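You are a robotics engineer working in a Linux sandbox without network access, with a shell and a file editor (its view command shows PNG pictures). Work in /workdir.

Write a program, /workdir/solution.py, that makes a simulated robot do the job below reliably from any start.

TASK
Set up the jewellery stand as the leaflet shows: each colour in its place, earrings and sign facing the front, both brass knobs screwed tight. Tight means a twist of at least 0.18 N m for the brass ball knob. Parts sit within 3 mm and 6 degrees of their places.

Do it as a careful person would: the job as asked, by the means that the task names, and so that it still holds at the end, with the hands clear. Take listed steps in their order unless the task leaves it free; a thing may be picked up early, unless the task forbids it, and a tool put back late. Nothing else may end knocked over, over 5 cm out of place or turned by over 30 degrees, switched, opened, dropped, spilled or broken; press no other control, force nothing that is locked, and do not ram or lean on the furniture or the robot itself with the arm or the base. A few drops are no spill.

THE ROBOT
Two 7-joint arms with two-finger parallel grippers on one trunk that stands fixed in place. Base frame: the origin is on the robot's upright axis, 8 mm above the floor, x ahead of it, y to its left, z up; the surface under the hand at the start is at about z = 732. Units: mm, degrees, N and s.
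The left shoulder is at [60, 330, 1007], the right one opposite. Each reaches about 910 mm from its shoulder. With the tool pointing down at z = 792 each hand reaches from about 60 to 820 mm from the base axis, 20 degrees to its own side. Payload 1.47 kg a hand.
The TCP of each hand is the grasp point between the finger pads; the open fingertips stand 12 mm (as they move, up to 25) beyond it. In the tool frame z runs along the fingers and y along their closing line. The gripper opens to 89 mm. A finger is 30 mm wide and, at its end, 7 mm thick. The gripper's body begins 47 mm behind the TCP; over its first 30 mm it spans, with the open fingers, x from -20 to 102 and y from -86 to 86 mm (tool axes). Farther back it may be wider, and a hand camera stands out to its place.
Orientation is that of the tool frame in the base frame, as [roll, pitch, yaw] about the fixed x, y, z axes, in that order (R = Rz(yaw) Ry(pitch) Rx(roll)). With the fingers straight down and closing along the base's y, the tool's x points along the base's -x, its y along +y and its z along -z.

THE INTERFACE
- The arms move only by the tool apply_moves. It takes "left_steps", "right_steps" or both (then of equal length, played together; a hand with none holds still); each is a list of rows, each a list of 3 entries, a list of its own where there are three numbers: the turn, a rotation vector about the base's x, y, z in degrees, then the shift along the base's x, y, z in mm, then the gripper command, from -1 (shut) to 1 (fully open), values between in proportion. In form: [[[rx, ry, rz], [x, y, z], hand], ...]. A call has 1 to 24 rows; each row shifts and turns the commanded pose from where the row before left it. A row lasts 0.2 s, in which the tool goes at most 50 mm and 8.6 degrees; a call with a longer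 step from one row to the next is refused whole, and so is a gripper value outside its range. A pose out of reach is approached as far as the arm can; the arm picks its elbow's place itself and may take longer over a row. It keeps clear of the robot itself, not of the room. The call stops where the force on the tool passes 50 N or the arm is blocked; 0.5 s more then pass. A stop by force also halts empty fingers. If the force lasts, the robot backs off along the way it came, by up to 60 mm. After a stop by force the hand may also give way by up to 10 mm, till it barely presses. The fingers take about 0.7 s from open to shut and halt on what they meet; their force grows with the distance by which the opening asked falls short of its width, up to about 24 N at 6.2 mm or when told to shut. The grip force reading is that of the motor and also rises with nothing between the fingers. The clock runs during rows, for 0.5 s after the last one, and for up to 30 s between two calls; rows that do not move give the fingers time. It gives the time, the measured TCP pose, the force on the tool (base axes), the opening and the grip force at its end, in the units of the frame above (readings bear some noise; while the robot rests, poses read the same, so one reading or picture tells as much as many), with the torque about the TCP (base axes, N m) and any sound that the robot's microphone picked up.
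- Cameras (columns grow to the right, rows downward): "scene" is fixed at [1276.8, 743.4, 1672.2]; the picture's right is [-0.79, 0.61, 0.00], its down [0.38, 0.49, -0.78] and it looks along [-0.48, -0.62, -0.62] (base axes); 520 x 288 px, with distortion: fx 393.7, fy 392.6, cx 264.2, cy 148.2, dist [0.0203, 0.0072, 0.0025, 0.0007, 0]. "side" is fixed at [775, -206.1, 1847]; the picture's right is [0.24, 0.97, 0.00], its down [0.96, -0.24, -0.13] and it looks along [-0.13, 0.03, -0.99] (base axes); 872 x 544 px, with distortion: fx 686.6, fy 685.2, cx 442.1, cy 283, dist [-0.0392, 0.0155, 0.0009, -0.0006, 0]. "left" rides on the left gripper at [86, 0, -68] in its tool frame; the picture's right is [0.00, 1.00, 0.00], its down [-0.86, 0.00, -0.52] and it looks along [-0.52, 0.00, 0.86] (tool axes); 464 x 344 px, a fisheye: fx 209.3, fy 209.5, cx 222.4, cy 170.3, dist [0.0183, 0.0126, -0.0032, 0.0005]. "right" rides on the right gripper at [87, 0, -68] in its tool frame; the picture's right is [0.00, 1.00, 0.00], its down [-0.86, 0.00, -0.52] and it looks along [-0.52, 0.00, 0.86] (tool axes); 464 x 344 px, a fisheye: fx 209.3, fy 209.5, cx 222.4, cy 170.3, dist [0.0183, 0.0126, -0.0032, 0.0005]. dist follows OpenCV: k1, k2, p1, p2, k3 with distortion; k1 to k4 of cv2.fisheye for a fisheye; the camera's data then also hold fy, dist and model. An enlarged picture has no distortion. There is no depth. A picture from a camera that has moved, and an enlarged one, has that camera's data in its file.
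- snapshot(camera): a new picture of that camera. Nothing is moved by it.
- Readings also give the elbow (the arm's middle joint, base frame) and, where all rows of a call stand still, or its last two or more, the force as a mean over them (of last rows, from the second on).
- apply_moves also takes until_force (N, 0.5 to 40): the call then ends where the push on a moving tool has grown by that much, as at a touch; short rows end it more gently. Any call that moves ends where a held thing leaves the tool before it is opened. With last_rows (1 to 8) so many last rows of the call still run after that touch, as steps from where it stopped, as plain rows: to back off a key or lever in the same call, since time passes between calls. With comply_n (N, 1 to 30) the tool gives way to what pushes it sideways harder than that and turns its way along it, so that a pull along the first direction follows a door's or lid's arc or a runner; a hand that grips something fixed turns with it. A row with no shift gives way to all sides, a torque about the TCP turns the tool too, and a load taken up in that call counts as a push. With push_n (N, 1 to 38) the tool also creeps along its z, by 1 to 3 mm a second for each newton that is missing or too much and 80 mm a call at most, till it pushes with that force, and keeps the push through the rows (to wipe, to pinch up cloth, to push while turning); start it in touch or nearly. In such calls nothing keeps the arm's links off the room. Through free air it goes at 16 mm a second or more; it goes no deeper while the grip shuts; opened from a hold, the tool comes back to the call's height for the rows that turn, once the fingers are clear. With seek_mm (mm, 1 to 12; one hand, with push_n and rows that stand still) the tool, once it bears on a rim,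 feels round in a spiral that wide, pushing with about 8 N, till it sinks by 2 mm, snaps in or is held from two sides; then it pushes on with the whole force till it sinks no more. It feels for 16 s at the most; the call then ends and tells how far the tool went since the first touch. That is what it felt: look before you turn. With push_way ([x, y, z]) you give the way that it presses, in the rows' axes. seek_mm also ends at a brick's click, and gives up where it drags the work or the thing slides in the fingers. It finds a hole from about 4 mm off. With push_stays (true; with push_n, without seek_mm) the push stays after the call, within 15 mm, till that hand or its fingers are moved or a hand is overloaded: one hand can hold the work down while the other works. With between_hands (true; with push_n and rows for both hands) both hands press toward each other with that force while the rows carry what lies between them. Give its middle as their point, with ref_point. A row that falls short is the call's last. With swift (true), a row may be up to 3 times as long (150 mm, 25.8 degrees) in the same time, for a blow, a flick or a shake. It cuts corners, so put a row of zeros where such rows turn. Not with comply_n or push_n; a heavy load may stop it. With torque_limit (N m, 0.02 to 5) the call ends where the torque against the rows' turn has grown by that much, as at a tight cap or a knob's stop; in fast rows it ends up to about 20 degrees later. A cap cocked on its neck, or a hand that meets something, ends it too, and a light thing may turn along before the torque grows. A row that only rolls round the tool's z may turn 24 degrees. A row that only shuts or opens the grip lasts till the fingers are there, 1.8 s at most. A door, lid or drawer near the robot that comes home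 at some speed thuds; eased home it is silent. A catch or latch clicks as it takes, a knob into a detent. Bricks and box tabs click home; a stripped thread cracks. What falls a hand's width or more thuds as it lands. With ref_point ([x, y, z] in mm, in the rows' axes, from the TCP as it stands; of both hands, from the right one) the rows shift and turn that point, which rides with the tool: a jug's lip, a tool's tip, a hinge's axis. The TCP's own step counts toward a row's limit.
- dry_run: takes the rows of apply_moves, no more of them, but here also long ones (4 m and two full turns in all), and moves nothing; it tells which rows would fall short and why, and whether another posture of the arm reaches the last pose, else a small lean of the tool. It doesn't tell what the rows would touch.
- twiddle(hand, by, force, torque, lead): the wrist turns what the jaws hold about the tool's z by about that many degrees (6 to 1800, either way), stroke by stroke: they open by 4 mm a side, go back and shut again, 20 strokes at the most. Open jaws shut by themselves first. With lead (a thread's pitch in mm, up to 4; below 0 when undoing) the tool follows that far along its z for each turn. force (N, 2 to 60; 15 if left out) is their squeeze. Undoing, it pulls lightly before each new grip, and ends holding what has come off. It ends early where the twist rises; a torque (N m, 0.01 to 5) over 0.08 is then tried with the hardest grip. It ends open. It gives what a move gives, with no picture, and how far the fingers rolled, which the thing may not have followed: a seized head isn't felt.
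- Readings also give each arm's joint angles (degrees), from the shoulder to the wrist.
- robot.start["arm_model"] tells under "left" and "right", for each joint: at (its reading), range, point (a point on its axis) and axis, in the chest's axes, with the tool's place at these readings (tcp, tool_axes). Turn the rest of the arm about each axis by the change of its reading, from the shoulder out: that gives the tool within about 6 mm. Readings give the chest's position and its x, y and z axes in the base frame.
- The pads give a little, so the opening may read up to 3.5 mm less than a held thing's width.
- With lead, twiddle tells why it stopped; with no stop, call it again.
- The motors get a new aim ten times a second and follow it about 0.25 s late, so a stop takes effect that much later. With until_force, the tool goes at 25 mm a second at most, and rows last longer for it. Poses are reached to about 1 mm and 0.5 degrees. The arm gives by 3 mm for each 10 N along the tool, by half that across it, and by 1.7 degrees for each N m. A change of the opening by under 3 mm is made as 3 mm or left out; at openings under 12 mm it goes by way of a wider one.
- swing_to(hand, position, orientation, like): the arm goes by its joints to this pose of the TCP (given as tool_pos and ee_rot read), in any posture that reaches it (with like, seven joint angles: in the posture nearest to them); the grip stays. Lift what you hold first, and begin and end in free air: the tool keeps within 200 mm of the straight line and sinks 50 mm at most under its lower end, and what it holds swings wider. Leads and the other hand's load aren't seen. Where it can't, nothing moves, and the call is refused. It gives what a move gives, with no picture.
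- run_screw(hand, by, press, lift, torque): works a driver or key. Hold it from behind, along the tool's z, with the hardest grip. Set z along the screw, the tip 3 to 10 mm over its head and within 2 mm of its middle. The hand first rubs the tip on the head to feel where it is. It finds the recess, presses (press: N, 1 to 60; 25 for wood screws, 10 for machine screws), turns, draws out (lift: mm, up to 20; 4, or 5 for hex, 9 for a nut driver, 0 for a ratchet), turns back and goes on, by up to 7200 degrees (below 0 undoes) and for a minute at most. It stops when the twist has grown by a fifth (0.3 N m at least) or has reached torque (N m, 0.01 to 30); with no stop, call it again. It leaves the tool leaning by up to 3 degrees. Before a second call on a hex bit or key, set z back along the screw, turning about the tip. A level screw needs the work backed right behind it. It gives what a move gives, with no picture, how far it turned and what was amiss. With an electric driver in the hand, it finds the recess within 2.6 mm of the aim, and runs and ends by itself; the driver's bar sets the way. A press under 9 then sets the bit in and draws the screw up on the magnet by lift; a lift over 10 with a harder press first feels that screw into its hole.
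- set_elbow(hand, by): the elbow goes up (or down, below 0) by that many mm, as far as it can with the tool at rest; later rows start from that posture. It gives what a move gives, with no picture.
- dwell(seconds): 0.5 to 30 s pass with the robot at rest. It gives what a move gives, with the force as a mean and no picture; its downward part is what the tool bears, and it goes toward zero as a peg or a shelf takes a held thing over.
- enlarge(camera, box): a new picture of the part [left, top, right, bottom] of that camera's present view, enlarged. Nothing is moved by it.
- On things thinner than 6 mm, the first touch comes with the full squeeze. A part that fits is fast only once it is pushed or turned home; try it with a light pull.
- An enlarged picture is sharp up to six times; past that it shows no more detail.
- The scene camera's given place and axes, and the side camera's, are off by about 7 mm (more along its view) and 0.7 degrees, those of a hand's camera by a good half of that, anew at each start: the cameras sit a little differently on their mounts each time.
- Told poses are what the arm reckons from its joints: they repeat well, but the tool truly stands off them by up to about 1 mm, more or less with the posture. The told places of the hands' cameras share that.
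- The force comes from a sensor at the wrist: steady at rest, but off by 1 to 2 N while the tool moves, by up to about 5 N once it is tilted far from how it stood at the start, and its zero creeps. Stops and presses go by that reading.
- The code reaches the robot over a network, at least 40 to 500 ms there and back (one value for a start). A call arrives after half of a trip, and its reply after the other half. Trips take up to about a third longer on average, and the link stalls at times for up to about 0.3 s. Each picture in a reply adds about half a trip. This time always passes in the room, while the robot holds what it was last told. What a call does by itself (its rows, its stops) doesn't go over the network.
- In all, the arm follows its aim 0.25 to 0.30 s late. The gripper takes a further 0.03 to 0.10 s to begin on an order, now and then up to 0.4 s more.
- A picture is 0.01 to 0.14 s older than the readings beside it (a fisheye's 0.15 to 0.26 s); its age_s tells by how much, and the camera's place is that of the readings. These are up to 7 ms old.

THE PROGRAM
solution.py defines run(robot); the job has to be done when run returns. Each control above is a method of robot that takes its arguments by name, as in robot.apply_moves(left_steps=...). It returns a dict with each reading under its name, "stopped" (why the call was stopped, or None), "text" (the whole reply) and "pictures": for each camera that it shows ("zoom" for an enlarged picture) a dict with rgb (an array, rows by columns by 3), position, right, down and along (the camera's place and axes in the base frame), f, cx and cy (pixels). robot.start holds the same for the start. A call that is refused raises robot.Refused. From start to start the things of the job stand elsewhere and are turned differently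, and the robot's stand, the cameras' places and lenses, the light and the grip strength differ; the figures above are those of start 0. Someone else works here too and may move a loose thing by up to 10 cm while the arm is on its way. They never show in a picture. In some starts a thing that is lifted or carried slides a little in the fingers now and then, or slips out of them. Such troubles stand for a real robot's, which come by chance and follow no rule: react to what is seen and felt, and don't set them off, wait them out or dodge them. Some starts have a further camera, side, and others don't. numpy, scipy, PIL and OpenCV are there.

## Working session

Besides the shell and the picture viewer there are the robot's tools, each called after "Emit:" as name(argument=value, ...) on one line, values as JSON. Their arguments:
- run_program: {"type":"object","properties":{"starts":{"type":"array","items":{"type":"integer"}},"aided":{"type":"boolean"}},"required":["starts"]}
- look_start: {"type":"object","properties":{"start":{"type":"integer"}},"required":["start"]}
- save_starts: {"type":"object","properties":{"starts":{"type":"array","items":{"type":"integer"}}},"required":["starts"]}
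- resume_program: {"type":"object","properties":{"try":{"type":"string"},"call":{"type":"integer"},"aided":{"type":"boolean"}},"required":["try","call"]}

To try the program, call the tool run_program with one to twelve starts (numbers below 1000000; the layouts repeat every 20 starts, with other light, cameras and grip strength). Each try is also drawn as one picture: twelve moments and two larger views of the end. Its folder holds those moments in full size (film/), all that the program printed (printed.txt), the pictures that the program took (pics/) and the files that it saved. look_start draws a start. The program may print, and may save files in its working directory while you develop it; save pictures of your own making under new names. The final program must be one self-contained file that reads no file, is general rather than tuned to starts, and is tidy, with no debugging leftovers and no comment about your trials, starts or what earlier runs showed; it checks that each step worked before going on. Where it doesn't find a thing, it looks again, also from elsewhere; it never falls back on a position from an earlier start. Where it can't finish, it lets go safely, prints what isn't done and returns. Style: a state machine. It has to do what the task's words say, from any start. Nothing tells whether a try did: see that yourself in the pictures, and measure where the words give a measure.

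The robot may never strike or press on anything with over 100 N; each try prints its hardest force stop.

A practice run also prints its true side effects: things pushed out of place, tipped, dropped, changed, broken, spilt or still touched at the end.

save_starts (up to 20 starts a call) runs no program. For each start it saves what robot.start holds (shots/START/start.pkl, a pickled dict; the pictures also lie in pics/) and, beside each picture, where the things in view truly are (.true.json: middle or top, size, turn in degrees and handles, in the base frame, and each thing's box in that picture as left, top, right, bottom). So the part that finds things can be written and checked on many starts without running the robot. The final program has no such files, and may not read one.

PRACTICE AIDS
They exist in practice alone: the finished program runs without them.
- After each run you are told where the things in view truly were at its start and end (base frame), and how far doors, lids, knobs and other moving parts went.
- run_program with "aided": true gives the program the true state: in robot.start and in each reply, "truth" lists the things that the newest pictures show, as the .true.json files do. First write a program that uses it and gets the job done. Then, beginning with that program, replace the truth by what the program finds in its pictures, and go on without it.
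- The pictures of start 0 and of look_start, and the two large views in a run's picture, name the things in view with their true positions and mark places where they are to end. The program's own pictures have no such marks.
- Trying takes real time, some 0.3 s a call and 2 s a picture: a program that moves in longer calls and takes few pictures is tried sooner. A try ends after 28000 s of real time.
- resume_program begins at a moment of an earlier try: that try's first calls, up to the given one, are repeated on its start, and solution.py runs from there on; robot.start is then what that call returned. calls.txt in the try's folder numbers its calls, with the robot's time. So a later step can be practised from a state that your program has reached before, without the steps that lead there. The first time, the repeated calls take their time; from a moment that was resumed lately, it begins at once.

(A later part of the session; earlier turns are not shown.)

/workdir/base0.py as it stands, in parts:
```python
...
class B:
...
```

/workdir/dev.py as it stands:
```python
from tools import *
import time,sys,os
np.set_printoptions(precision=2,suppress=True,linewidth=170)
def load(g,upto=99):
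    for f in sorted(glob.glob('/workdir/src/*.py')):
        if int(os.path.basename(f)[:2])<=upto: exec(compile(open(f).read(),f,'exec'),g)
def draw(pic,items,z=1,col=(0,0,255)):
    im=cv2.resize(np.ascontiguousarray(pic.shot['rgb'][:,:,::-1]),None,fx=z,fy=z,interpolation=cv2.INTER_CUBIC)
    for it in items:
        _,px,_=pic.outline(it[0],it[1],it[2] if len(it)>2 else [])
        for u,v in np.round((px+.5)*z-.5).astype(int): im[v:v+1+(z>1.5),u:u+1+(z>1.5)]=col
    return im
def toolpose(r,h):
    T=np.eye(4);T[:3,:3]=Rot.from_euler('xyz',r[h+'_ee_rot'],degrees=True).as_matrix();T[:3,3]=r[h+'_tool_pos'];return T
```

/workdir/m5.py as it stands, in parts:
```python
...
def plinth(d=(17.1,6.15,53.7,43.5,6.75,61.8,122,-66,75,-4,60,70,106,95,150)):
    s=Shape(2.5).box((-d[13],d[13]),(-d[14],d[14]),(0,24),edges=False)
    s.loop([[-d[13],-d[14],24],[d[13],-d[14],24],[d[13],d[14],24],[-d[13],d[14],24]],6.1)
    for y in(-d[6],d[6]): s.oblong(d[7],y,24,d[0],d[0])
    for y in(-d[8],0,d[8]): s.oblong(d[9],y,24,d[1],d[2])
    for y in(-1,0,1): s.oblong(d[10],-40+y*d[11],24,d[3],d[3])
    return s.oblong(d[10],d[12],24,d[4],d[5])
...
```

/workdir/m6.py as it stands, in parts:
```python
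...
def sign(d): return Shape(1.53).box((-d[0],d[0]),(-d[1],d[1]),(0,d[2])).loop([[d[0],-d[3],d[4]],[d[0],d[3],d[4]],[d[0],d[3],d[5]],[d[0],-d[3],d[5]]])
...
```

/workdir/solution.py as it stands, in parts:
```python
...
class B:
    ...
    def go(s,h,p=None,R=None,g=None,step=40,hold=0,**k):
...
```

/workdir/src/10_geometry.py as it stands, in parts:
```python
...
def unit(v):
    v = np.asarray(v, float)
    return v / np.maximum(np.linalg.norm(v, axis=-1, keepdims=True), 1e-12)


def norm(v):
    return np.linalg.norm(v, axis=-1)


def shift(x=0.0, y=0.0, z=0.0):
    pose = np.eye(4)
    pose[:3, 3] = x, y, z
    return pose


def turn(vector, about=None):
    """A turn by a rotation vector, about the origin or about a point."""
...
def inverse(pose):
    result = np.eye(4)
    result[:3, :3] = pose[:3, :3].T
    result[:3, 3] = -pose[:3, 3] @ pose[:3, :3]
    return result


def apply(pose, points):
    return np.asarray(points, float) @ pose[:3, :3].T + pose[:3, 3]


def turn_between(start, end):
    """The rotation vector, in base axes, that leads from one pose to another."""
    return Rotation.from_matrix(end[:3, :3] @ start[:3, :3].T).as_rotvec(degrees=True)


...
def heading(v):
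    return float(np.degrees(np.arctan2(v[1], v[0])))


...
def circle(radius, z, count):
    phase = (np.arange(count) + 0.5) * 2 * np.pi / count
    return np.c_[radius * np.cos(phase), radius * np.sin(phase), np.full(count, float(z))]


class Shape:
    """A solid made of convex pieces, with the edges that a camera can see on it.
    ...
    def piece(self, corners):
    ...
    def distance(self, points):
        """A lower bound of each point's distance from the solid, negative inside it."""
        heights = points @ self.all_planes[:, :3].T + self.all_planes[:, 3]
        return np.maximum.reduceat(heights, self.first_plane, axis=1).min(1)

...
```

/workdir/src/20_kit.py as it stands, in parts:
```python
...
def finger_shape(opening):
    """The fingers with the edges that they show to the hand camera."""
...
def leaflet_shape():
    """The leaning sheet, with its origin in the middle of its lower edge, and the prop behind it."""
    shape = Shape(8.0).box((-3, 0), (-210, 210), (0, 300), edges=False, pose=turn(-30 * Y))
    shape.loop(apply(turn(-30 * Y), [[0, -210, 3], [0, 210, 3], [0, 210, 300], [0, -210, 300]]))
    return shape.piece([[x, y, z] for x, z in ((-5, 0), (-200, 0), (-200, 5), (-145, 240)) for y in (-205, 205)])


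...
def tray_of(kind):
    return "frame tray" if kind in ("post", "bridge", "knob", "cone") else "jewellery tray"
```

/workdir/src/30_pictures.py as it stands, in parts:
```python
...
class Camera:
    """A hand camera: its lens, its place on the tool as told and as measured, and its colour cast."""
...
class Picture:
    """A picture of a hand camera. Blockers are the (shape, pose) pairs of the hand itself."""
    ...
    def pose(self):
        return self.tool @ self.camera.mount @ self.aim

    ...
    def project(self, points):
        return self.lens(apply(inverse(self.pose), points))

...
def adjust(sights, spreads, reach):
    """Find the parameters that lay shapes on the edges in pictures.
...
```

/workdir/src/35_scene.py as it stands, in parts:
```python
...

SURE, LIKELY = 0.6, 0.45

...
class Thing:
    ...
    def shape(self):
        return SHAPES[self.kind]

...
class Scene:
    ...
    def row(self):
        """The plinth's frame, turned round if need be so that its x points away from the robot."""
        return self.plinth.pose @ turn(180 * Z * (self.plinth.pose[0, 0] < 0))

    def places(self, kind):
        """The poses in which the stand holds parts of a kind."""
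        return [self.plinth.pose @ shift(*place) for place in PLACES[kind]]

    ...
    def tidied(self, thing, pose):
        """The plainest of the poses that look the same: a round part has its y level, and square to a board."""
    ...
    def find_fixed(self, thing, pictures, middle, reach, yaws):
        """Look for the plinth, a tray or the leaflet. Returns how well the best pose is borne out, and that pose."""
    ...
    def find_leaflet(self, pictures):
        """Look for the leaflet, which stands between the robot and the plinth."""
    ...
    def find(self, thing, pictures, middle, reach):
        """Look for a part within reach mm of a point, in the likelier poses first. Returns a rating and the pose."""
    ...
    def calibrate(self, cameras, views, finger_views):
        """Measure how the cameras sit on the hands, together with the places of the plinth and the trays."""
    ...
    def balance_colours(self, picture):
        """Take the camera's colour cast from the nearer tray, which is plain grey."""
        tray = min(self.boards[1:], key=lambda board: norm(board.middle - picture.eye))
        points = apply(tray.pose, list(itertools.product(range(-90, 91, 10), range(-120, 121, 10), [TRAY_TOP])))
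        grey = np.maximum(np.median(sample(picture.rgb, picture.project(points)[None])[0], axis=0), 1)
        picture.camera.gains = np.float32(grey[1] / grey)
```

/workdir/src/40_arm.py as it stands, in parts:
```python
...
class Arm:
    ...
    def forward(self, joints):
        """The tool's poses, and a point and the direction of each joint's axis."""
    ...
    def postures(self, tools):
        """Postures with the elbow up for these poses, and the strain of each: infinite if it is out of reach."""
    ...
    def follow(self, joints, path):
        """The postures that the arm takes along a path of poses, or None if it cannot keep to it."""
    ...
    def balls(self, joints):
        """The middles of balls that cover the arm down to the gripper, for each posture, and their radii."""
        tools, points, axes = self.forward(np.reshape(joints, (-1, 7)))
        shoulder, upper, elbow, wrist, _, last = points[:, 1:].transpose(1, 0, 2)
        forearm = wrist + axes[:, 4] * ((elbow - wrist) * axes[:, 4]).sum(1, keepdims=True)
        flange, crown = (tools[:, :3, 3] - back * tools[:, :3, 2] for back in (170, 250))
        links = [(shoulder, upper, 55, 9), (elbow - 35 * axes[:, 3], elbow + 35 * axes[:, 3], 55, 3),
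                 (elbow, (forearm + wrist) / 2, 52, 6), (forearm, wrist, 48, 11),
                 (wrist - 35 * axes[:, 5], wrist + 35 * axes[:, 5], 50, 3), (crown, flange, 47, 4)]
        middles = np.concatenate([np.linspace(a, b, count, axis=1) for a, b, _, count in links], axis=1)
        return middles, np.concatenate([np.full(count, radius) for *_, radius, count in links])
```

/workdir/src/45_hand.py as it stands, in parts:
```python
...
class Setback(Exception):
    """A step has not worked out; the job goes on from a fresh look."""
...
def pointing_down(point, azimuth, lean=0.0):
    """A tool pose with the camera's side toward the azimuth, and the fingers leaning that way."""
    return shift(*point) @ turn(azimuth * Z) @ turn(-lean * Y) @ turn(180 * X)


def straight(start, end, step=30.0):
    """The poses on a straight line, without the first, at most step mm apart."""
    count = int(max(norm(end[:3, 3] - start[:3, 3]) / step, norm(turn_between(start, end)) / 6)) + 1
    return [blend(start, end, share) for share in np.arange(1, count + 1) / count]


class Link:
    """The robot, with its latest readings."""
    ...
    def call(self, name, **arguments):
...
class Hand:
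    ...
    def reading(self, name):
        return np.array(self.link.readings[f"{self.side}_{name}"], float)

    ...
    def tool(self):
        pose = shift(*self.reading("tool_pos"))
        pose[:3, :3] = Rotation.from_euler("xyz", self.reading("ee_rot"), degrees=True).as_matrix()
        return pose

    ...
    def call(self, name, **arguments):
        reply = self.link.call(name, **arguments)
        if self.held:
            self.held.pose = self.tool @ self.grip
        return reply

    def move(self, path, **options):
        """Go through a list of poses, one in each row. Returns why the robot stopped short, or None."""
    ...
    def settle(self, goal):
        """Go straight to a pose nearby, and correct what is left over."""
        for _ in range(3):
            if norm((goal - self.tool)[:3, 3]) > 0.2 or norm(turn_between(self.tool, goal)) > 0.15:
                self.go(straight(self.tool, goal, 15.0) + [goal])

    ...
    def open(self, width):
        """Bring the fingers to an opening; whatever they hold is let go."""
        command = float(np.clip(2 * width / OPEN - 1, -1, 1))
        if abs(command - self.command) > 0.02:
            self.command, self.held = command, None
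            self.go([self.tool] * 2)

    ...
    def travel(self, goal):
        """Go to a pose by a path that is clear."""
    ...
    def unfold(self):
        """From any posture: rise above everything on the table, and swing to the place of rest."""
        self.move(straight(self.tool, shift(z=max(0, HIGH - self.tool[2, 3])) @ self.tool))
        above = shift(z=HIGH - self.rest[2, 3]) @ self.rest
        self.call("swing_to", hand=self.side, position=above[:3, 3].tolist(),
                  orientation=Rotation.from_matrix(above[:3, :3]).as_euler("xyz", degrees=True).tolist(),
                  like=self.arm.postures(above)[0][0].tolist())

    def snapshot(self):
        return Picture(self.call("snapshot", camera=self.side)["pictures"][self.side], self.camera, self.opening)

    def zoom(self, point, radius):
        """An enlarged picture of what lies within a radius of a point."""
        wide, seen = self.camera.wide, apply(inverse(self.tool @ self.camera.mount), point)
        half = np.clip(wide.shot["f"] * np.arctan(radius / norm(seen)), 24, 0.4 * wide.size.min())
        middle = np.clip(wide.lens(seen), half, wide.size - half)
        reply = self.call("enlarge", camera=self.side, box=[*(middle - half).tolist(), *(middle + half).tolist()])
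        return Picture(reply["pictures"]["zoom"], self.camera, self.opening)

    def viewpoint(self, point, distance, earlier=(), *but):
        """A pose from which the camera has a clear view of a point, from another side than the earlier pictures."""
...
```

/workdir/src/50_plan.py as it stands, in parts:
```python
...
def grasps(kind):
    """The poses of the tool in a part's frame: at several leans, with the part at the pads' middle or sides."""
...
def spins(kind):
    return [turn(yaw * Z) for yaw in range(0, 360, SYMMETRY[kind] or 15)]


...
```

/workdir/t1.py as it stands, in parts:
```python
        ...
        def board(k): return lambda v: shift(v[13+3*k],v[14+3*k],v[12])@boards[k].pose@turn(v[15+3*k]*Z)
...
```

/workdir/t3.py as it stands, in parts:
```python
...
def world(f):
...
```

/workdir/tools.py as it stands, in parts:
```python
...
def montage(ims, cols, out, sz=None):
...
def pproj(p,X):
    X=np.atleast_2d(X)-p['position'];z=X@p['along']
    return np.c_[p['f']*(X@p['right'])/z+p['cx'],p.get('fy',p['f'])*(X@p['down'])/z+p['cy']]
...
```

```bash
cd /workdir && cat > m10.py <<'EOF'
from t3 import *
for f in sorted(glob.glob('data/??.pkl')):
    sc,hands=world(f);o=f[5:7]+' t%d x%d y%4d'%(sc.table,*sc.plinth.pose[:2,3])
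    for kind in('bridge','knob','card','pad','sign'):
        t=[t for t in sc.parts if t.kind==kind][0];o+=' '+kind[:2]
        for place in sc.places(kind):
            o+=' '
            for h in hands:
                G=[g for g in grasps(kind) if g.upright and (g.axial or kind!='knob')]
                tools=np.array([place@s@g.pose for s in spins(kind) for g in G])
                q,st=h.arm.postures(tools);m,r=h.arm.balls(q)
                gp=(sc.leaflet.shape.distance(apply(inverse(sc.leaflet.pose),m.reshape(-1,3))).reshape(len(q),-1)-r).min(1)
                o+=(h.side[0].upper()+'%d'%min(99,gp[st<np.inf].max())) if (st<np.inf).any() else '-'
    print(o)
EOF
python3 m10.py
```

```text
20 t733 x666 y -87 br L29R53 kn -R57 L40R39 ca L-1R39 L35R35 L68R28 pa -R32 L-2R25 L46R24 si L85R18
21 t729 x708 y  45 br L43R28 kn -R37 L49- ca L18R47 L29R8 L40- pa L-14R11 L0R1 L20R-17 si L34R-13
26 t736 x742 y  30 br L40R17 kn -R24 L48- ca L0- L26- L55- pa -R-1 L-16R-15 L4R-19 si L55-
35 t731 x699 y  42 br L51R30 kn -R34 L54- ca L33R15 L59R9 L82R-3 pa L-11R10 L27R4 L56R0 si L92R-19
42 t743 x734 y-104 br L22R43 kn -R46 L28- ca -R24 -R18 L16R9 pa -R18 -R13 L-23R5 si L-2R-7
43 t739 x702 y  23 br L65R38 kn -R41 L73- ca L37R17 L66R13 L94R5 pa -R1 L47R-2 L82R-8 si L99R-4
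44 t744 x711 y -17 br L35R26 kn -R35 L45- ca L-4R33 L8R7 L18R-1 pa -R9 L-17R6 L5R1 si L24R-11
45 t735 x653 y -15 br L38R49 kn L25R56 L40R17 ca L23R77 L31R53 L35R24 pa L1R97 L4R67 L15R38 si L24R21
47 t739 x687 y  -4 br L45R32 kn -R42 L51- ca L12R32 L43R26 L79R15 pa L-16R21 L4R12 L42R3 si L78R-5
48 t749 x722 y 134 br L47R21 kn L15R12 L52- ca L11- L20- L25- pa L-5R5 L13R-27 L23- si L30-
49 t745 x676 y-117 br L30R49 kn -R53 L34R27 ca -R34 L25R31 L66R26 pa -R33 L-19R28 L-8R17 si L18R16
50 t742 x670 y -35 br L43R43 kn -R54 L48R22 ca L12R26 L25R24 L45R18 pa L-17R24 L0R18 L18R14 si L37R11
51 t743 x641 y-116 br -R45 kn -- -R54 ca L14R40 L8R46 L-3R68 pa L23R33 L20R41 L14R46 si L15R68
52 t734 x730 y 106 br L40R70 kn L17R67 L51- ca L4R99 L13- L20- pa L-1R57 L9R20 L15- si L23-
53 t744 x695 y 158 br L44R30 kn L29R23 L55- ca L28R70 L34- L37- pa L5R16 L15R-14 L23- si L34-
54 t745 x698 y 192 br L43R27 kn L37- L48- ca L32- L35- L38- pa L9R4 L19- L24- si L30-
56 t731 x676 y  50 br L48R67 kn L30R67 L46- ca L31R99 L37R63 L42R37 pa L1R99 L14R95 L24R54 si L33R-19
57 t736 x715 y  22 br L54R30 kn -R40 L62- ca L33R8 L62R0 L83- pa -R6 L37R1 L67R-13 si L99R-14
58 t735 x693 y-108 br L33R50 kn -R50 L42R30 ca -R60 L4R27 L13R17 pa -R48 L-28R32 L-6R16 si L7R16
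59 t735 x677 y -30 br L35R37 kn -R41 L41R26 ca L16R33 L27R29 L34R23 pa L-19R43 L-3R17 L10R7 si L31R6
```

```bash
cd /workdir && cat > src/55_look.py <<'EOF'
# ---------------------------------------------------------------------------
# Looking round
# ---------------------------------------------------------------------------


class Lookout:
    """Takes the hand cameras to where they can see, and keeps the scene up to date."""

    def __init__(self, scene, hands):
        self.scene, self.hands = scene, hands

    def nearest_hands(self, point):
        return sorted(self.hands, key=lambda hand: norm(point - hand.arm.shoulder) + 0.2 * norm(point - hand.tool[:3, 3]))

    def view(self, point, radius, earlier=(), *but):
        """A picture of the surroundings of a point, from another side than the earlier ones."""
        for hand, farther in itertools.product(self.nearest_hands(point), (0, 80)):
            pose = hand.viewpoint(point, max(230, 1.7 * radius) + farther, earlier, *but)
            if pose is not None:
                hand.travel(pose)
                hand.open(OPEN)
                return hand.zoom(point, radius)
        raise Setback("no camera gets a view of the place")

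    def views(self, point, radius, count, *but):
        pictures = []
        for _ in range(count):
            pictures.append(self.view(point, radius, pictures, *but))
        return pictures

    def finger_views(self, hand):
        """Pictures of the hand's own fingers, which also tell roughly where its camera sits."""
        views = []
        for opening in (44, OPEN):
            hand.open(opening)
            hand.call("dwell", seconds=0.5)
            views.append(hand.zoom(hand.tool[:3, 3], 0.8 * opening))
        sights = [(view, finger_shape(view.opening), lambda by, tool=view.tool: tool @ shift(*by), None) for view in views]
        hand.camera.mount = shift(*-adjust(sights, [5, 5, 5], 10)) @ hand.camera.mount
        return views

    def find_furniture(self, pictures):
        """Find the plinth, the trays and the leaflet. Returns whether all of them were found."""
        scene = self.scene
        for thing in scene.fixed.values():
            thing.pose = None
        score, scene.plinth.pose = scene.find_fixed(scene.plinth, pictures, [680, 0], 320, range(0, 360, 4))
        if score < LIKELY:
            return False
        scene.table, yaws = scene.plinth.pose[2, 3], heading(scene.row[:3, 0]) + np.arange(-40, 41, 4)
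        for tray, side in zip(scene.boards[1:], (-1, 1)):
            score, tray.pose = scene.find_fixed(tray, pictures, apply(scene.row, 350 * side * Y), 140, yaws)
            tray.pose[2, 3] = scene.table
            if score < 0.7 * LIKELY:
                return False
        score, scene.leaflet.pose = scene.find_leaflet(pictures)
        return score > 0.7 * LIKELY

    def survey(self):
        """Find everything on the table, and calibrate the cameras on the way."""
        scene, overviews, fingers = self.scene, [], []
        for x, y in ((620, 300), (600, 200), (560, 400)):
            for hand in self.hands:
                hand.go(straight(hand.tool, pointing_down([x, y * hand.sign, 1095], -10 * hand.sign, 20)))
                fingers += self.finger_views(hand)
                overviews.append(hand.snapshot())
                hand.go(straight(hand.tool, hand.rest))
            if self.find_furniture(overviews):
                break
        else:
            raise Setback("the plinth, its trays and the leaflet were not all found")
        close = {board.kind: self.views(board.middle - 20 * X, 215, 2) for board in scene.boards[::-1]}
        scene.calibrate([hand.camera for hand in self.hands], sum(close.values(), overviews), fingers)
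        scene.leaflet.pose = scene.find_leaflet(overviews)[1]
        for picture in overviews:
            scene.balance_colours(picture)
        for part in sorted(scene.parts, key=lambda part: (part.colour == "grey", -part.shape.radius)):
            tray = tray_of(part.kind)
            score, pose = scene.find(part, close[tray], scene.fixed[tray].middle, 250)
            if score > FAINT:
                part.pose = scene.tidied(part, pose)
EOF
sed -i 's/^SURE, LIKELY = 0.6, 0.45/SURE, LIKELY, FAINT = 0.6, 0.45, 0.3/' src/35_scene.py
cat > build.py <<'EOF'
import glob,sys
parts=[open(f).read().strip('\n') for f in sorted(glob.glob('/workdir/src/*.py'))+sys.argv[1:]]
open('/workdir/solution.py','w').write('\n\n\n'.join(parts)+'\n')
compile(open('/workdir/solution.py').read(),'solution.py','exec')
EOF
cat > e1.py <<'EOF'
import pickle,time
np.set_printoptions(precision=1,suppress=True,linewidth=170)
def run(robot):
    t0=time.time()
    link=Link(robot);sc=Scene();L,R=hands=[Hand(link,sc,h) for h in('left','right')];L.other,R.other=R,L
    for h in hands: h.unfold()
    lo=Lookout(sc,hands);lo.survey()
    print(time.time()-t0,link.readings['time'],[(str(p),p.middle) for p in sc.parts if p.pose is not None and p.kind in('cone','knob')],[str(p) for p in sc.parts if p.pose is None])
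    log=[]
    def gap(h):
        m,r=h.arm.balls(h.reading('joint angles'));g=sc.leaflet.shape.distance(apply(inverse(sc.leaflet.pose),m[0]))-r
        return round(g.min(),1),g.argmin()
    goal=pointing_down(apply(sc.row,[60,0,150]),10,30);R.travel(goal)
    print('err',(R.tool-goal)[:3,3],turn_between(goal,R.tool),R.reading('joint angles'),R.arm.postures(goal)[0]);R.settle(goal);print('err',(R.tool-goal)[:3,3],turn_between(goal,R.tool))
    print(R.call('set_elbow',hand='right',by=150)['text'][:200],R.reading('joint angles'))
    for p,az,le in(([420,560,1080],-80,75),([650,480,1100],-110,75)):
        L.go(straight(L.tool,pointing_down(p,az,le)))
        for q in R.arm.forward(R.reading('joint angles')[None])[1][0][[3,5]]:
            P=L.zoom(q,260);log.append((P.shot,P.pose,R.reading('joint angles')))
    L.go(straight(L.tool,L.rest))
    pickle.dump((log,sc.leaflet.pose,{k:v for k,v in robot.start.items()}),open('arm.pkl','wb'))
    R.go(straight(R.tool,pointing_down(apply(sc.row,[110,150,230]),30,45)))
    for i in range(40):
        st=R.move([shift(z=-4)@R.tool]);g=gap(R)
        if g[0]<15:
            P=L.zoom(apply(sc.leaflet.pose,[-80,150,130]),250)
            W=fit([P],sc.leaflet.shape,sc.leaflet.pose,[],10,5,3)
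            print(g,st,R.reading('force'),R.tool[2,3].round(1),(W-sc.leaflet.pose)[:3,3],turn_between(sc.leaflet.pose,W))
        if st or g[0]<-30 or R.tool[2,3]<sc.table+50: break
EOF
python3 build.py e1.py
```

```text
(no output)
```

Emit:
run_program(starts=[7])

```text
start 7: the program crashed; ended at 113 s after 48 calls; force stops 0; side effects: jw leaflet is still touched; picture: runs/009_start7/film.png
truly, at the start (base frame, mm): cream display plinth middle [687.0, -4.0, 753.0], turned 87.0 degrees; square brass post middle [641.0, -459.0, 800.0], turned 91.0 degrees; square brass post middle [640.0, -399.0, 800.0], turned 91.0 degrees; walnut bridge middle [768.0, -342.0, 771.0], turned 91.0 degrees; grey ring cone middle [639.0, -339.0, 775.0], turned 91.0 degrees; wide gold ring middle [681.0, 284.0, 762.0], turned 91.0 degrees; pink earring card middle [616.0, 419.0, 778.0], turned 91.0 degrees; green brooch pad middle [755.0, 333.0, 769.0], turned 91.0 degrees; grey ring cone middle [589.0, -395.0, 768.0], turned 95.0 degrees; wide red ring middle [680.0, 336.0, 762.0], turned 91.0 degrees; blue earring card middle [619.0, 243.0, 778.0], turned 91.0 degrees; purple brooch pad middle [753.0, 418.0, 769.0], turned 91.0 degrees; grey ring cone middle [685.0, -549.0, 752.0], turned -125.0 degrees; wide teal ring middle [667.0, 231.0, 762.0], turned -17.0 degrees; yellow earring card middle [618.0, 331.0, 778.0], turned 91.0 degrees; orange brooch pad middle [756.0, 248.0, 769.0], turned 91.0 degrees
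truly, at the end (base frame, mm): cream display plinth middle [687.0, -4.0, 753.0], turned 87.0 degrees; square brass post middle [641.0, -459.0, 800.0], turned 91.0 degrees; square brass post middle [640.0, -399.0, 800.0], turned 91.0 degrees; walnut bridge middle [768.0, -342.0, 771.0], turned 91.0 degrees; grey ring cone middle [639.0, -339.0, 775.0], turned 91.0 degrees; wide gold ring middle [681.0, 284.0, 762.0], turned 91.0 degrees; pink earring card middle [616.0, 419.0, 778.0], turned 91.0 degrees; green brooch pad middle [755.0, 333.0, 769.0], turned 91.0 degrees; grey ring cone middle [589.0, -395.0, 768.0], turned 95.0 degrees; wide red ring middle [680.0, 336.0, 762.0], turned 91.0 degrees; blue earring card middle [619.0, 243.0, 778.0], turned 91.0 degrees; purple brooch pad middle [753.0, 418.0, 769.0], turned 91.0 degrees; grey ring cone middle [685.0, -549.0, 752.0], turned -125.0 degrees; wide teal ring middle [667.0, 231.0, 762.0], turned -17.0 degrees; yellow earring card middle [618.0, 331.0, 778.0], turned 91.0 degrees; orange brooch pad middle [756.0, 248.0, 769.0], turned 91.0 degrees
81.90001916885376 60.7 [('gold knob', array([ 693. , -379.7,  772.5])), ('gold knob', array([ 701.3, -426.2,  771.7])), ('grey cone', array([ 638.4, -337.5,  774.7])), ('grey cone', array([ 588. , -394. ,  767.7])), ('grey cone', array([ 684.1, -548.3,  751.8]))] []
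err [ 0.  -0.1  0.7] [-0.2 -0.1 -0.1] [ 24.2  43.9   3.3  77.1 -20.4  31.5  30.8] [[ 26.5  43.8   0.   77.4 -16.1  30.8  28.3]]
err [-0.1 -0.3 -0.3] [ 0.1  0.2 -0. ]
time: 96.7
left_tool_pos: [399.6, 599.3, 1070.1]
left_ee_rot: [180.0, -5.0, 29.6]
left_force: [-0.1, -0.1, 0.2]
left_wrist_torque: [0.02, -0.02, 0.0]
left_grip_width: 88.9
left_grasp_force: 0.0
left_j [ 23.8  44.    3.8  77.  -20.   31.6  30.4]
Traceback (most recent call last):
  File "solution.py", line 1590, in run
    R.go(straight(R.tool,pointing_down(apply(sc.row,[110,150,230]),30,45)))
    ~~~~^^^^^^^^^^^^^^^^^^^^^^^^^^^^^^^^^^^^^^^^^^^^^^^^^^^^^^^^^^^^^^^^^^^
  File "solution.py", line 1146, in go
    raise Setback(f"the {self.side} arm was stopped: {stopped}")
<run_path>.Setback: the right arm was stopped: stopped in row 6 (right hand): the arm was blocked (forearm on something outside); the commanded pose is now the measured one
```

```bash
cd /workdir && ls runs/009_start7 runs/009_start7/film; tail -3 runs/009_start7/calls.txt | cut -c1-400; cat > m9.py <<'EOF'
from dev import *
load(globals())
log,LP,S=pickle.load(open('runs/009_start7/arm.pkl','rb'))
arm=Arm(S,'right');cam=Camera(S['pictures']['left'],toolpose(S,'left'));ims=[]
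for shot,pose,q in log:
    p=Picture(shot,cam);cam.mount=inverse(p.tool)@pose
    im=draw(p,[(SHAPES['leaflet'],LP)],1.4);m,r=arm.balls(q)
    for c,rr in zip(m[0],r):
        d=unit(c-p.eye);a=unit(np.cross(d,Z));b=np.cross(d,a);C=circle(rr,0,40)
        for u,v in (p.project(c+C[:,:1]*a+C[:,1:2]*b)*1.4).astype(int):
            if 0<=u<649 and 0<=v<649: im[v,u]=(255,0,0)
    ims.append(im)
f=sorted(glob.glob('runs/009_start7/film/*'))
montage(ims+[cv2.resize(cv2.imread(x),(649,420)) for x in f[-2:]],3,'v/a.png')
EOF
python3 m9.py
```

```text
runs/009_start7:
arm.pkl
calls.txt
film
film.png
pics
printed.txt
solution.py

runs/009_start7/film:
00_0s.png
01_5s.png
02_13s.png
03_26s.png
04_32s.png
05_42s.png
06_48s.png
07_55s.png
08_61s.png
09_102s.png
10_111s.png
11_113s.png
46 105.1 s enlarge
47 110.8 s apply_moves
48 113.0 s apply_moves
```

View /workdir/v/a.png

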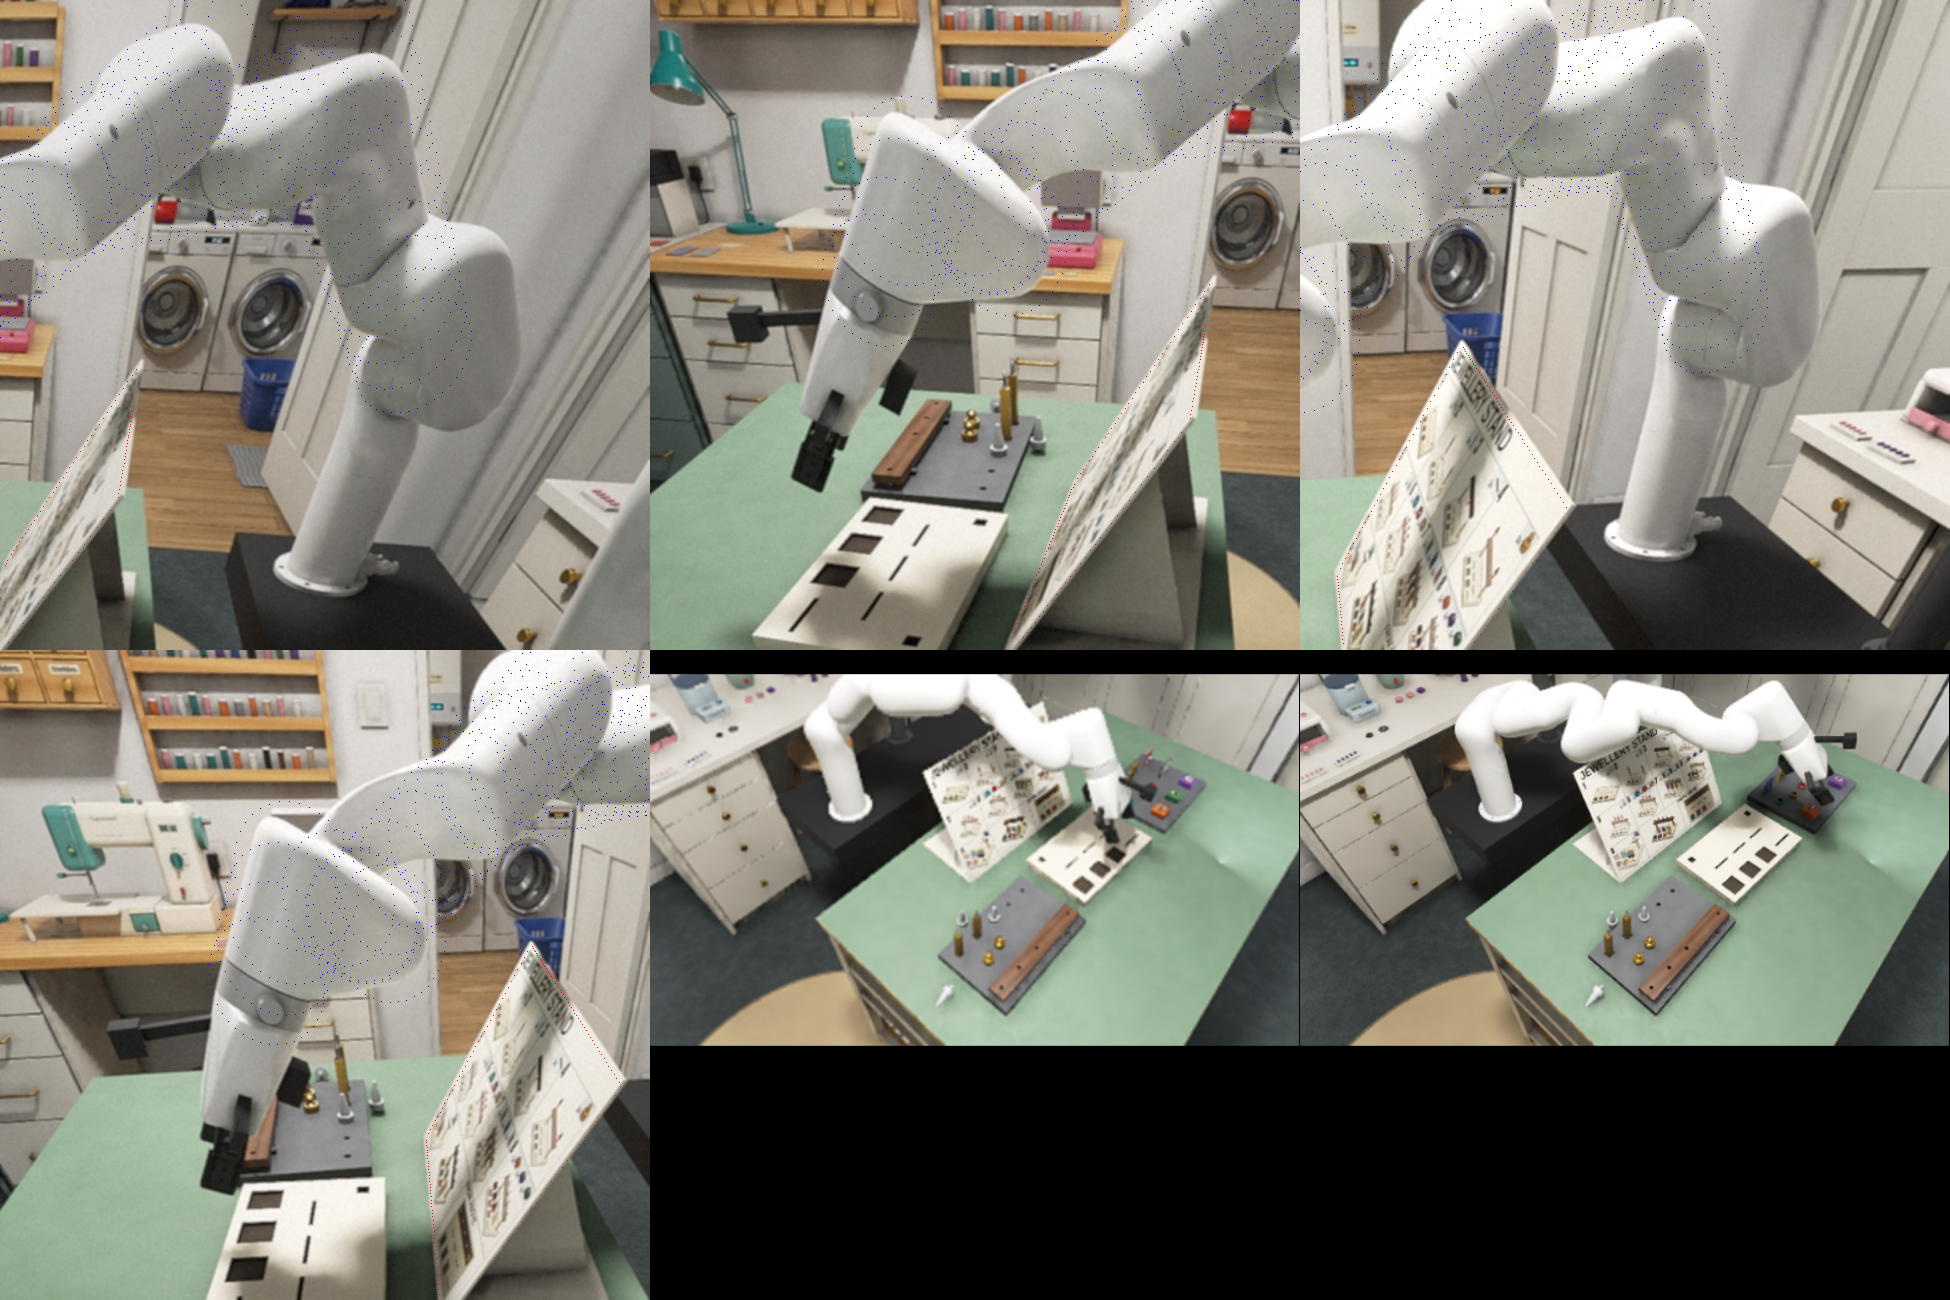

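```bash
cd /workdir && cat > e1.py <<'EOF'
import pickle,time
np.set_printoptions(precision=1,suppress=True,linewidth=170)
def run(robot):
    link=Link(robot);sc=Scene();L,R=hands=[Hand(link,sc,h) for h in('left','right')];L.other,R.other=R,L
    for h in hands: h.unfold()
    log=[]
    for A,B in((R,L),(L,R)):
        s=A.sign
        A.go(straight(A.tool,pointing_down([820,330*s,960],0,25)));A.call('set_elbow',hand=A.side,by=150)
        q=A.reading('joint angles');print(q)
        log.append((A.side,link.call('snapshot',camera='side')['pictures']['side'],None,q))
        for p,az,le in(([420,-330*s,1120],90*s,70),([600,-330*s,1100],90*s,70)):
            B.go(straight(B.tool,pointing_down(p,az,le+20)))
            P=B.zoom(np.array([480,330*s,1120.]),330);log.append((A.side,P.shot,P.pose,q))
        for h in hands: h.go(straight(h.tool,h.rest))
    pickle.dump((log,{k:v for k,v in robot.start.items()}),open('arm.pkl','wb'))
EOF
python3 build.py e1.py
```

```text
(no output)
```

Emit:
run_program(starts=[0])

```text
start 0: the program ran to its end; ended at 61 s after 22 calls; force stops 0; side effects: none; picture: runs/010_start0/film.png
truly, at the start (base frame, mm): cream display plinth middle [666.0, -87.0, 744.0], turned 88.0 degrees; square brass post middle [579.0, -564.0, 790.0], turned 88.0 degrees; square brass post middle [581.0, -504.0, 790.0], turned 88.0 degrees; walnut bridge middle [711.0, -453.0, 762.0], turned 88.0 degrees; grey ring cone middle [517.0, -538.0, 758.0], turned -50.0 degrees; wide gold ring middle [648.0, 195.0, 752.0], turned 88.0 degrees; pink earring card middle [590.0, 333.0, 769.0], turned 88.0 degrees; green brooch pad middle [724.0, 241.0, 759.0], turned 88.0 degrees; grey ring cone middle [653.0, -263.0, 758.0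], turned -92.0 degrees; wide red ring middle [650.0, 247.0, 752.0], turned 88.0 degrees; blue earring card middle [584.0, 157.0, 769.0], turned 88.0 degrees; purple brooch pad middle [727.0, 326.0, 759.0], turned 88.0 degrees; grey ring cone middle [491.0, -395.0, 742.0], turned 37.0 degrees; wide teal ring middle [632.0, 96.0, 736.0], turned 16.0 degrees; yellow earring card middle [587.0, 245.0, 769.0], turned 88.0 degrees; orange brooch pad middle [721.0, 156.0, 759.0], turned 88.0 degrees
truly, at the end (base frame, mm): cream display plinth middle [666.0, -87.0, 744.0], turned 88.0 degrees; square brass post middle [579.0, -564.0, 790.0], turned 88.0 degrees; square brass post middle [581.0, -504.0, 790.0], turned 88.0 degrees; walnut bridge middle [711.0, -453.0, 762.0], turned 88.0 degrees; grey ring cone middle [517.0, -538.0, 758.0], turned -50.0 degrees; wide gold ring middle [648.0, 195.0, 752.0], turned 88.0 degrees; pink earring card middle [590.0, 333.0, 769.0], turned 88.0 degrees; green brooch pad middle [724.0, 241.0, 759.0], turned 88.0 degrees; grey ring cone middle [653.0, -263.0, 758.0], turned -92.0 degrees; wide red ring middle [650.0, 247.0, 752.0], turned 88.0 degrees; blue earring card middle [584.0, 157.0, 769.0], turned 88.0 degrees; purple brooch pad middle [727.0, 326.0, 759.0], turned 88.0 degrees; grey ring cone middle [491.0, -395.0, 742.0], turned 37.0 degrees; wide teal ring middle [632.0, 96.0, 736.0], turned 16.0 degrees; yellow earring card middle [587.0, 245.0, 769.0], turned 88.0 degrees; orange brooch pad middle [721.0, 156.0, 759.0], turned 88.0 degrees
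[ -8.5  43.4  13.7  65.9 -12.7  47.    6.3]
[-2.1 42.5  3.2 66.2 -3.  46.3  1.5]
```

```bash
cd /workdir && cat > m11.py <<'EOF'
from dev import *
load(globals())
log,S=pickle.load(open('runs/010_start0/arm.pkl','rb'))
ims=[]
for side,shot,pose,q in log:
    arm=Arm(S,side);T,P,A=arm.forward(q[None]);P=P[0];A=A[0]
    f=A[4]*np.sign(A[4]@(P[4]-P[3]));up=unit((P[4]-P[3])-f*(f@(P[4]-P[3])));lf=np.cross(up,f)
    if pose is None: print(side,'axis signs',A[1]@lf,A[2]@unit(P[2]-P[1]),A[3]@lf,A[4]@f,A[5]@lf)
    v=lf if pose is None else up
    r,c=np.mgrid[-130:230,-650:200]
    G=P[4]+c[...,None]*f-r[...,None]*v
    im=cv2.remap(np.ascontiguousarray(shot['rgb'][:,:,::-1]),pproj({k:np.array(x) if k in('position','right','down','along') else x for k,x in shot.items()},G.reshape(-1,3)).reshape(*r.shape,2).astype(np.float32),None,cv2.INTER_CUBIC)
    im=im.copy()
    if len(sys.argv)<2:
        im[(r%50==0)&(c%3==0)|(c%50==0)&(r%3==0)]=(255,0,0);im[(r==0)|(c==0)]=(0,0,255)
    eye=np.array(shot['position']);n=np.cross(f,v)
    def px(x):
        x=eye+(x-eye)*((P[4]-eye)@n)/((x-eye)@n);return int((x-P[4])@f+650),int(130-(x-P[4])@v)
    for x in P: cv2.circle(im,px(x),3,(0,0,255),-1)
    if len(sys.argv)>1:
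        m,rr=arm.balls(q);M=np.zeros(r.shape,np.uint8)
        for x,k in zip(m[0],rr): cv2.circle(M,px(x),int(k*((P[4]-eye)@n)/((x-eye)@n)),255,-1)
        im[cv2.Canny(M,50,100)>0]=(0,0,255)
    ims.append(im)
montage([ims[i] for i in(0,3,1,4,2,5)],2,'v/a.png')
EOF
python3 m11.py
```

```text
right axis signs 0.9715535073358114 0.999999988660448 0.9999999844710092 1.0 0.9755594001040765
left axis signs 0.9984183778725739 -0.9999999801508833 0.9999996777443282 -1.0000000000000004 0.9985891324085499
```

View /workdir/v/a.png

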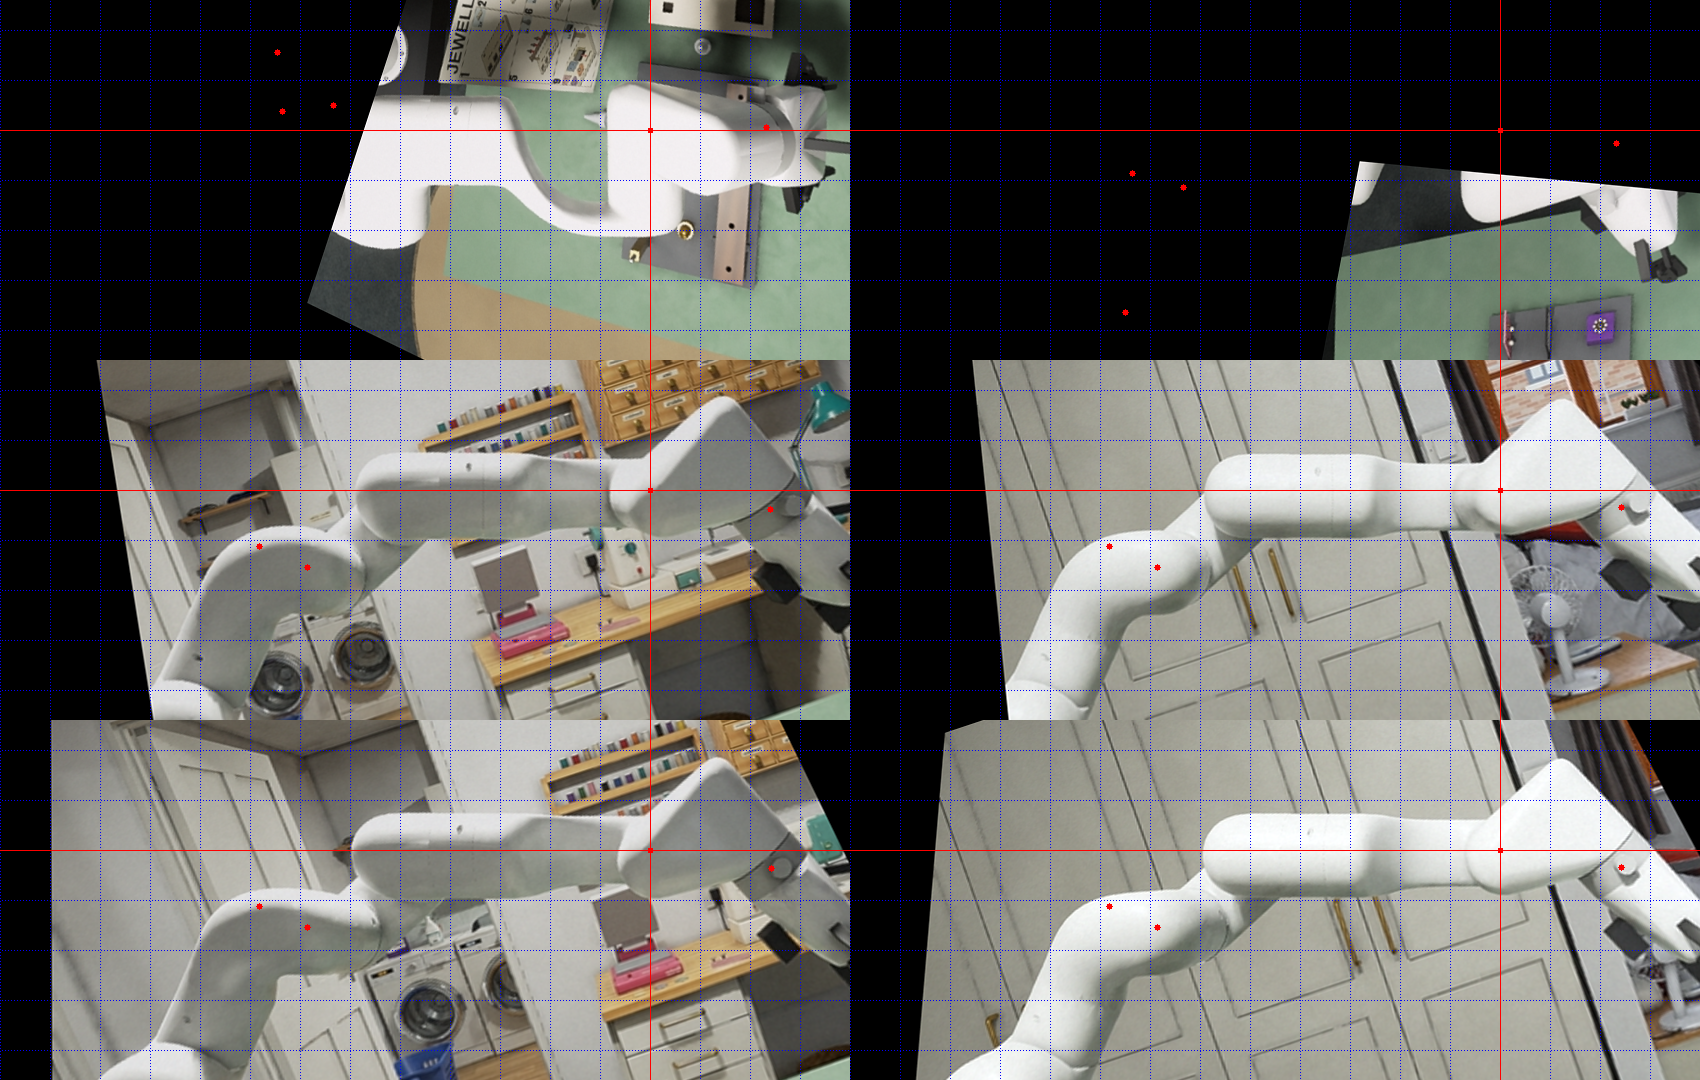

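```bash
cd /workdir && python3 - <<'EOF'
p='src/40_arm.py';s=open(p).read()
i=s.index("        shoulder, upper, elbow, wrist")
s=s[:i]+'''        shoulder, upper, elbow, wrist = points[:, 1:5].transpose(1, 0, 2)
        back = unit(axes[:, 4] * ((elbow - wrist) * axes[:, 4]).sum(1, keepdims=True))
        elbow_out, wrist_out = (axes[:, i] * np.sign(self.shoulder[1]) for i in (3, 5))
        sag = 4 * unit(elbow - wrist - 342 * back)
        flange, crown = (tools[:, :3, 3] - behind * tools[:, :3, 2] for behind in (170, 290))
        links = [(shoulder, upper, 48, 12), (elbow - 30 * elbow_out, elbow + 80 * elbow_out, 46, 6),
                 (elbow + 55 * elbow_out, wrist + 190 * back + sag, 44, 9),
                 (elbow + 80 * elbow_out, wrist + 260 * back + 75 * elbow_out, 44, 5),
                 (wrist + 260 * back + sag, wrist + 130 * back + sag, 44, 7), (wrist + 110 * back + sag, wrist, 42, 6),
                 (wrist + 130 * back + 25 * wrist_out, wrist + 30 * back + 70 * wrist_out, 40, 6),
                 (wrist - 20 * wrist_out, wrist + 72 * wrist_out, 41, 5), (crown, flange, 46, 6),
                 (wrist, flange, 44, 5)]
        middles = np.concatenate([np.linspace(a, b, count, axis=1) for a, b, _, count in links], axis=1)
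        return middles, np.concatenate([np.full(count, radius) for *_, radius, count in links])
'''
open(p,'w').write(s)
p='src/20_kit.py';s=open(p).read()
s=s.replace('''    shape = Shape(8.0).box((-3, 0), (-210, 210), (0, 300), edges=False, pose=turn(-30 * Y))
''','''    rounding = 2 * unit([way for way in itertools.product((-1, 0, 1), repeat=3) if any(way)])
    sheet = np.vstack([rounding + [-2, y, z] for y in (-208, 208) for z in (2, 298)])
    shape = Shape(8.0).piece(apply(turn(-30 * Y), sheet))
''').replace("((-5, 0), (-200, 0), (-200, 5), (-145, 240))","((-6, 0), (-200, 0), (-200, 5), (-135, 215))")
open(p,'w').write(s)
EOF
cat > e1.py <<'EOF'
import pickle,time
np.set_printoptions(precision=1,suppress=True,linewidth=170)
def run(robot):
    link=Link(robot);sc=Scene();L,R=hands=[Hand(link,sc,h) for h in('left','right')];L.other,R.other=R,L
    for h in hands: h.unfold()
    sc.parts=[]
    lo=Lookout(sc,hands);lo.survey()
    def gap(h,q):
        m,r=h.arm.balls(q);g=sc.leaflet.shape.distance(apply(inverse(sc.leaflet.pose),m[0]))-r
        return round(float(g.min()),1),int(g.argmin())
    for h,x,y,lean in((R,60,100,25),(R,60,130,40),(R,120,100,45),(R,30,160,32),(L,60,-130,28),(L,60,-130,45),(L,0,-200,38),(R,-20,60,52)):
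        p=apply(sc.row,[x,y,0]);az=heading(p-h.arm.shoulder)
        T=[pointing_down(p+z*Z,az,lean) for z in range(300,56,-3)];q,st=h.arm.postures(T)
        ok=[i for i in range(len(T)) if st[i]<np.inf and gap(h,q[i])[0]>12]
        if not ok: print('skip',x,y,lean);continue
        i0=ok[-1]
        try: h.travel(T[i0])
        except Setback as e: print(e);continue
        o=''
        for t in T[i0:]:
            q0=h.arm.follow(h.reading('joint angles'),[t]);stp=h.move([t]);qq=h.reading('joint angles');g=gap(h,qq)
            if g[0]<8: o+=' %s/%.1f'%(g[0],(h.tool-t)[2,3])
            if stp or g[0]<-14 or (h.tool-t)[2,3]>2.5: break
        print(h.side,x,y,lean,g,'stretch %.0f'%norm(h.arm.forward(qq[None])[1][0,4]-h.arm.shoulder),qq,o,(stp or '')[30:80])
        h.move(straight(h.tool,T[i0]))
EOF
python3 build.py e1.py; python3 m11.py 1
```

```text
right axis signs 0.9715535073358114 0.999999988660448 0.9999999844710092 1.0 0.9755594001040765
left axis signs 0.9984183778725739 -0.9999999801508833 0.9999996777443282 -1.0000000000000004 0.9985891324085499
```

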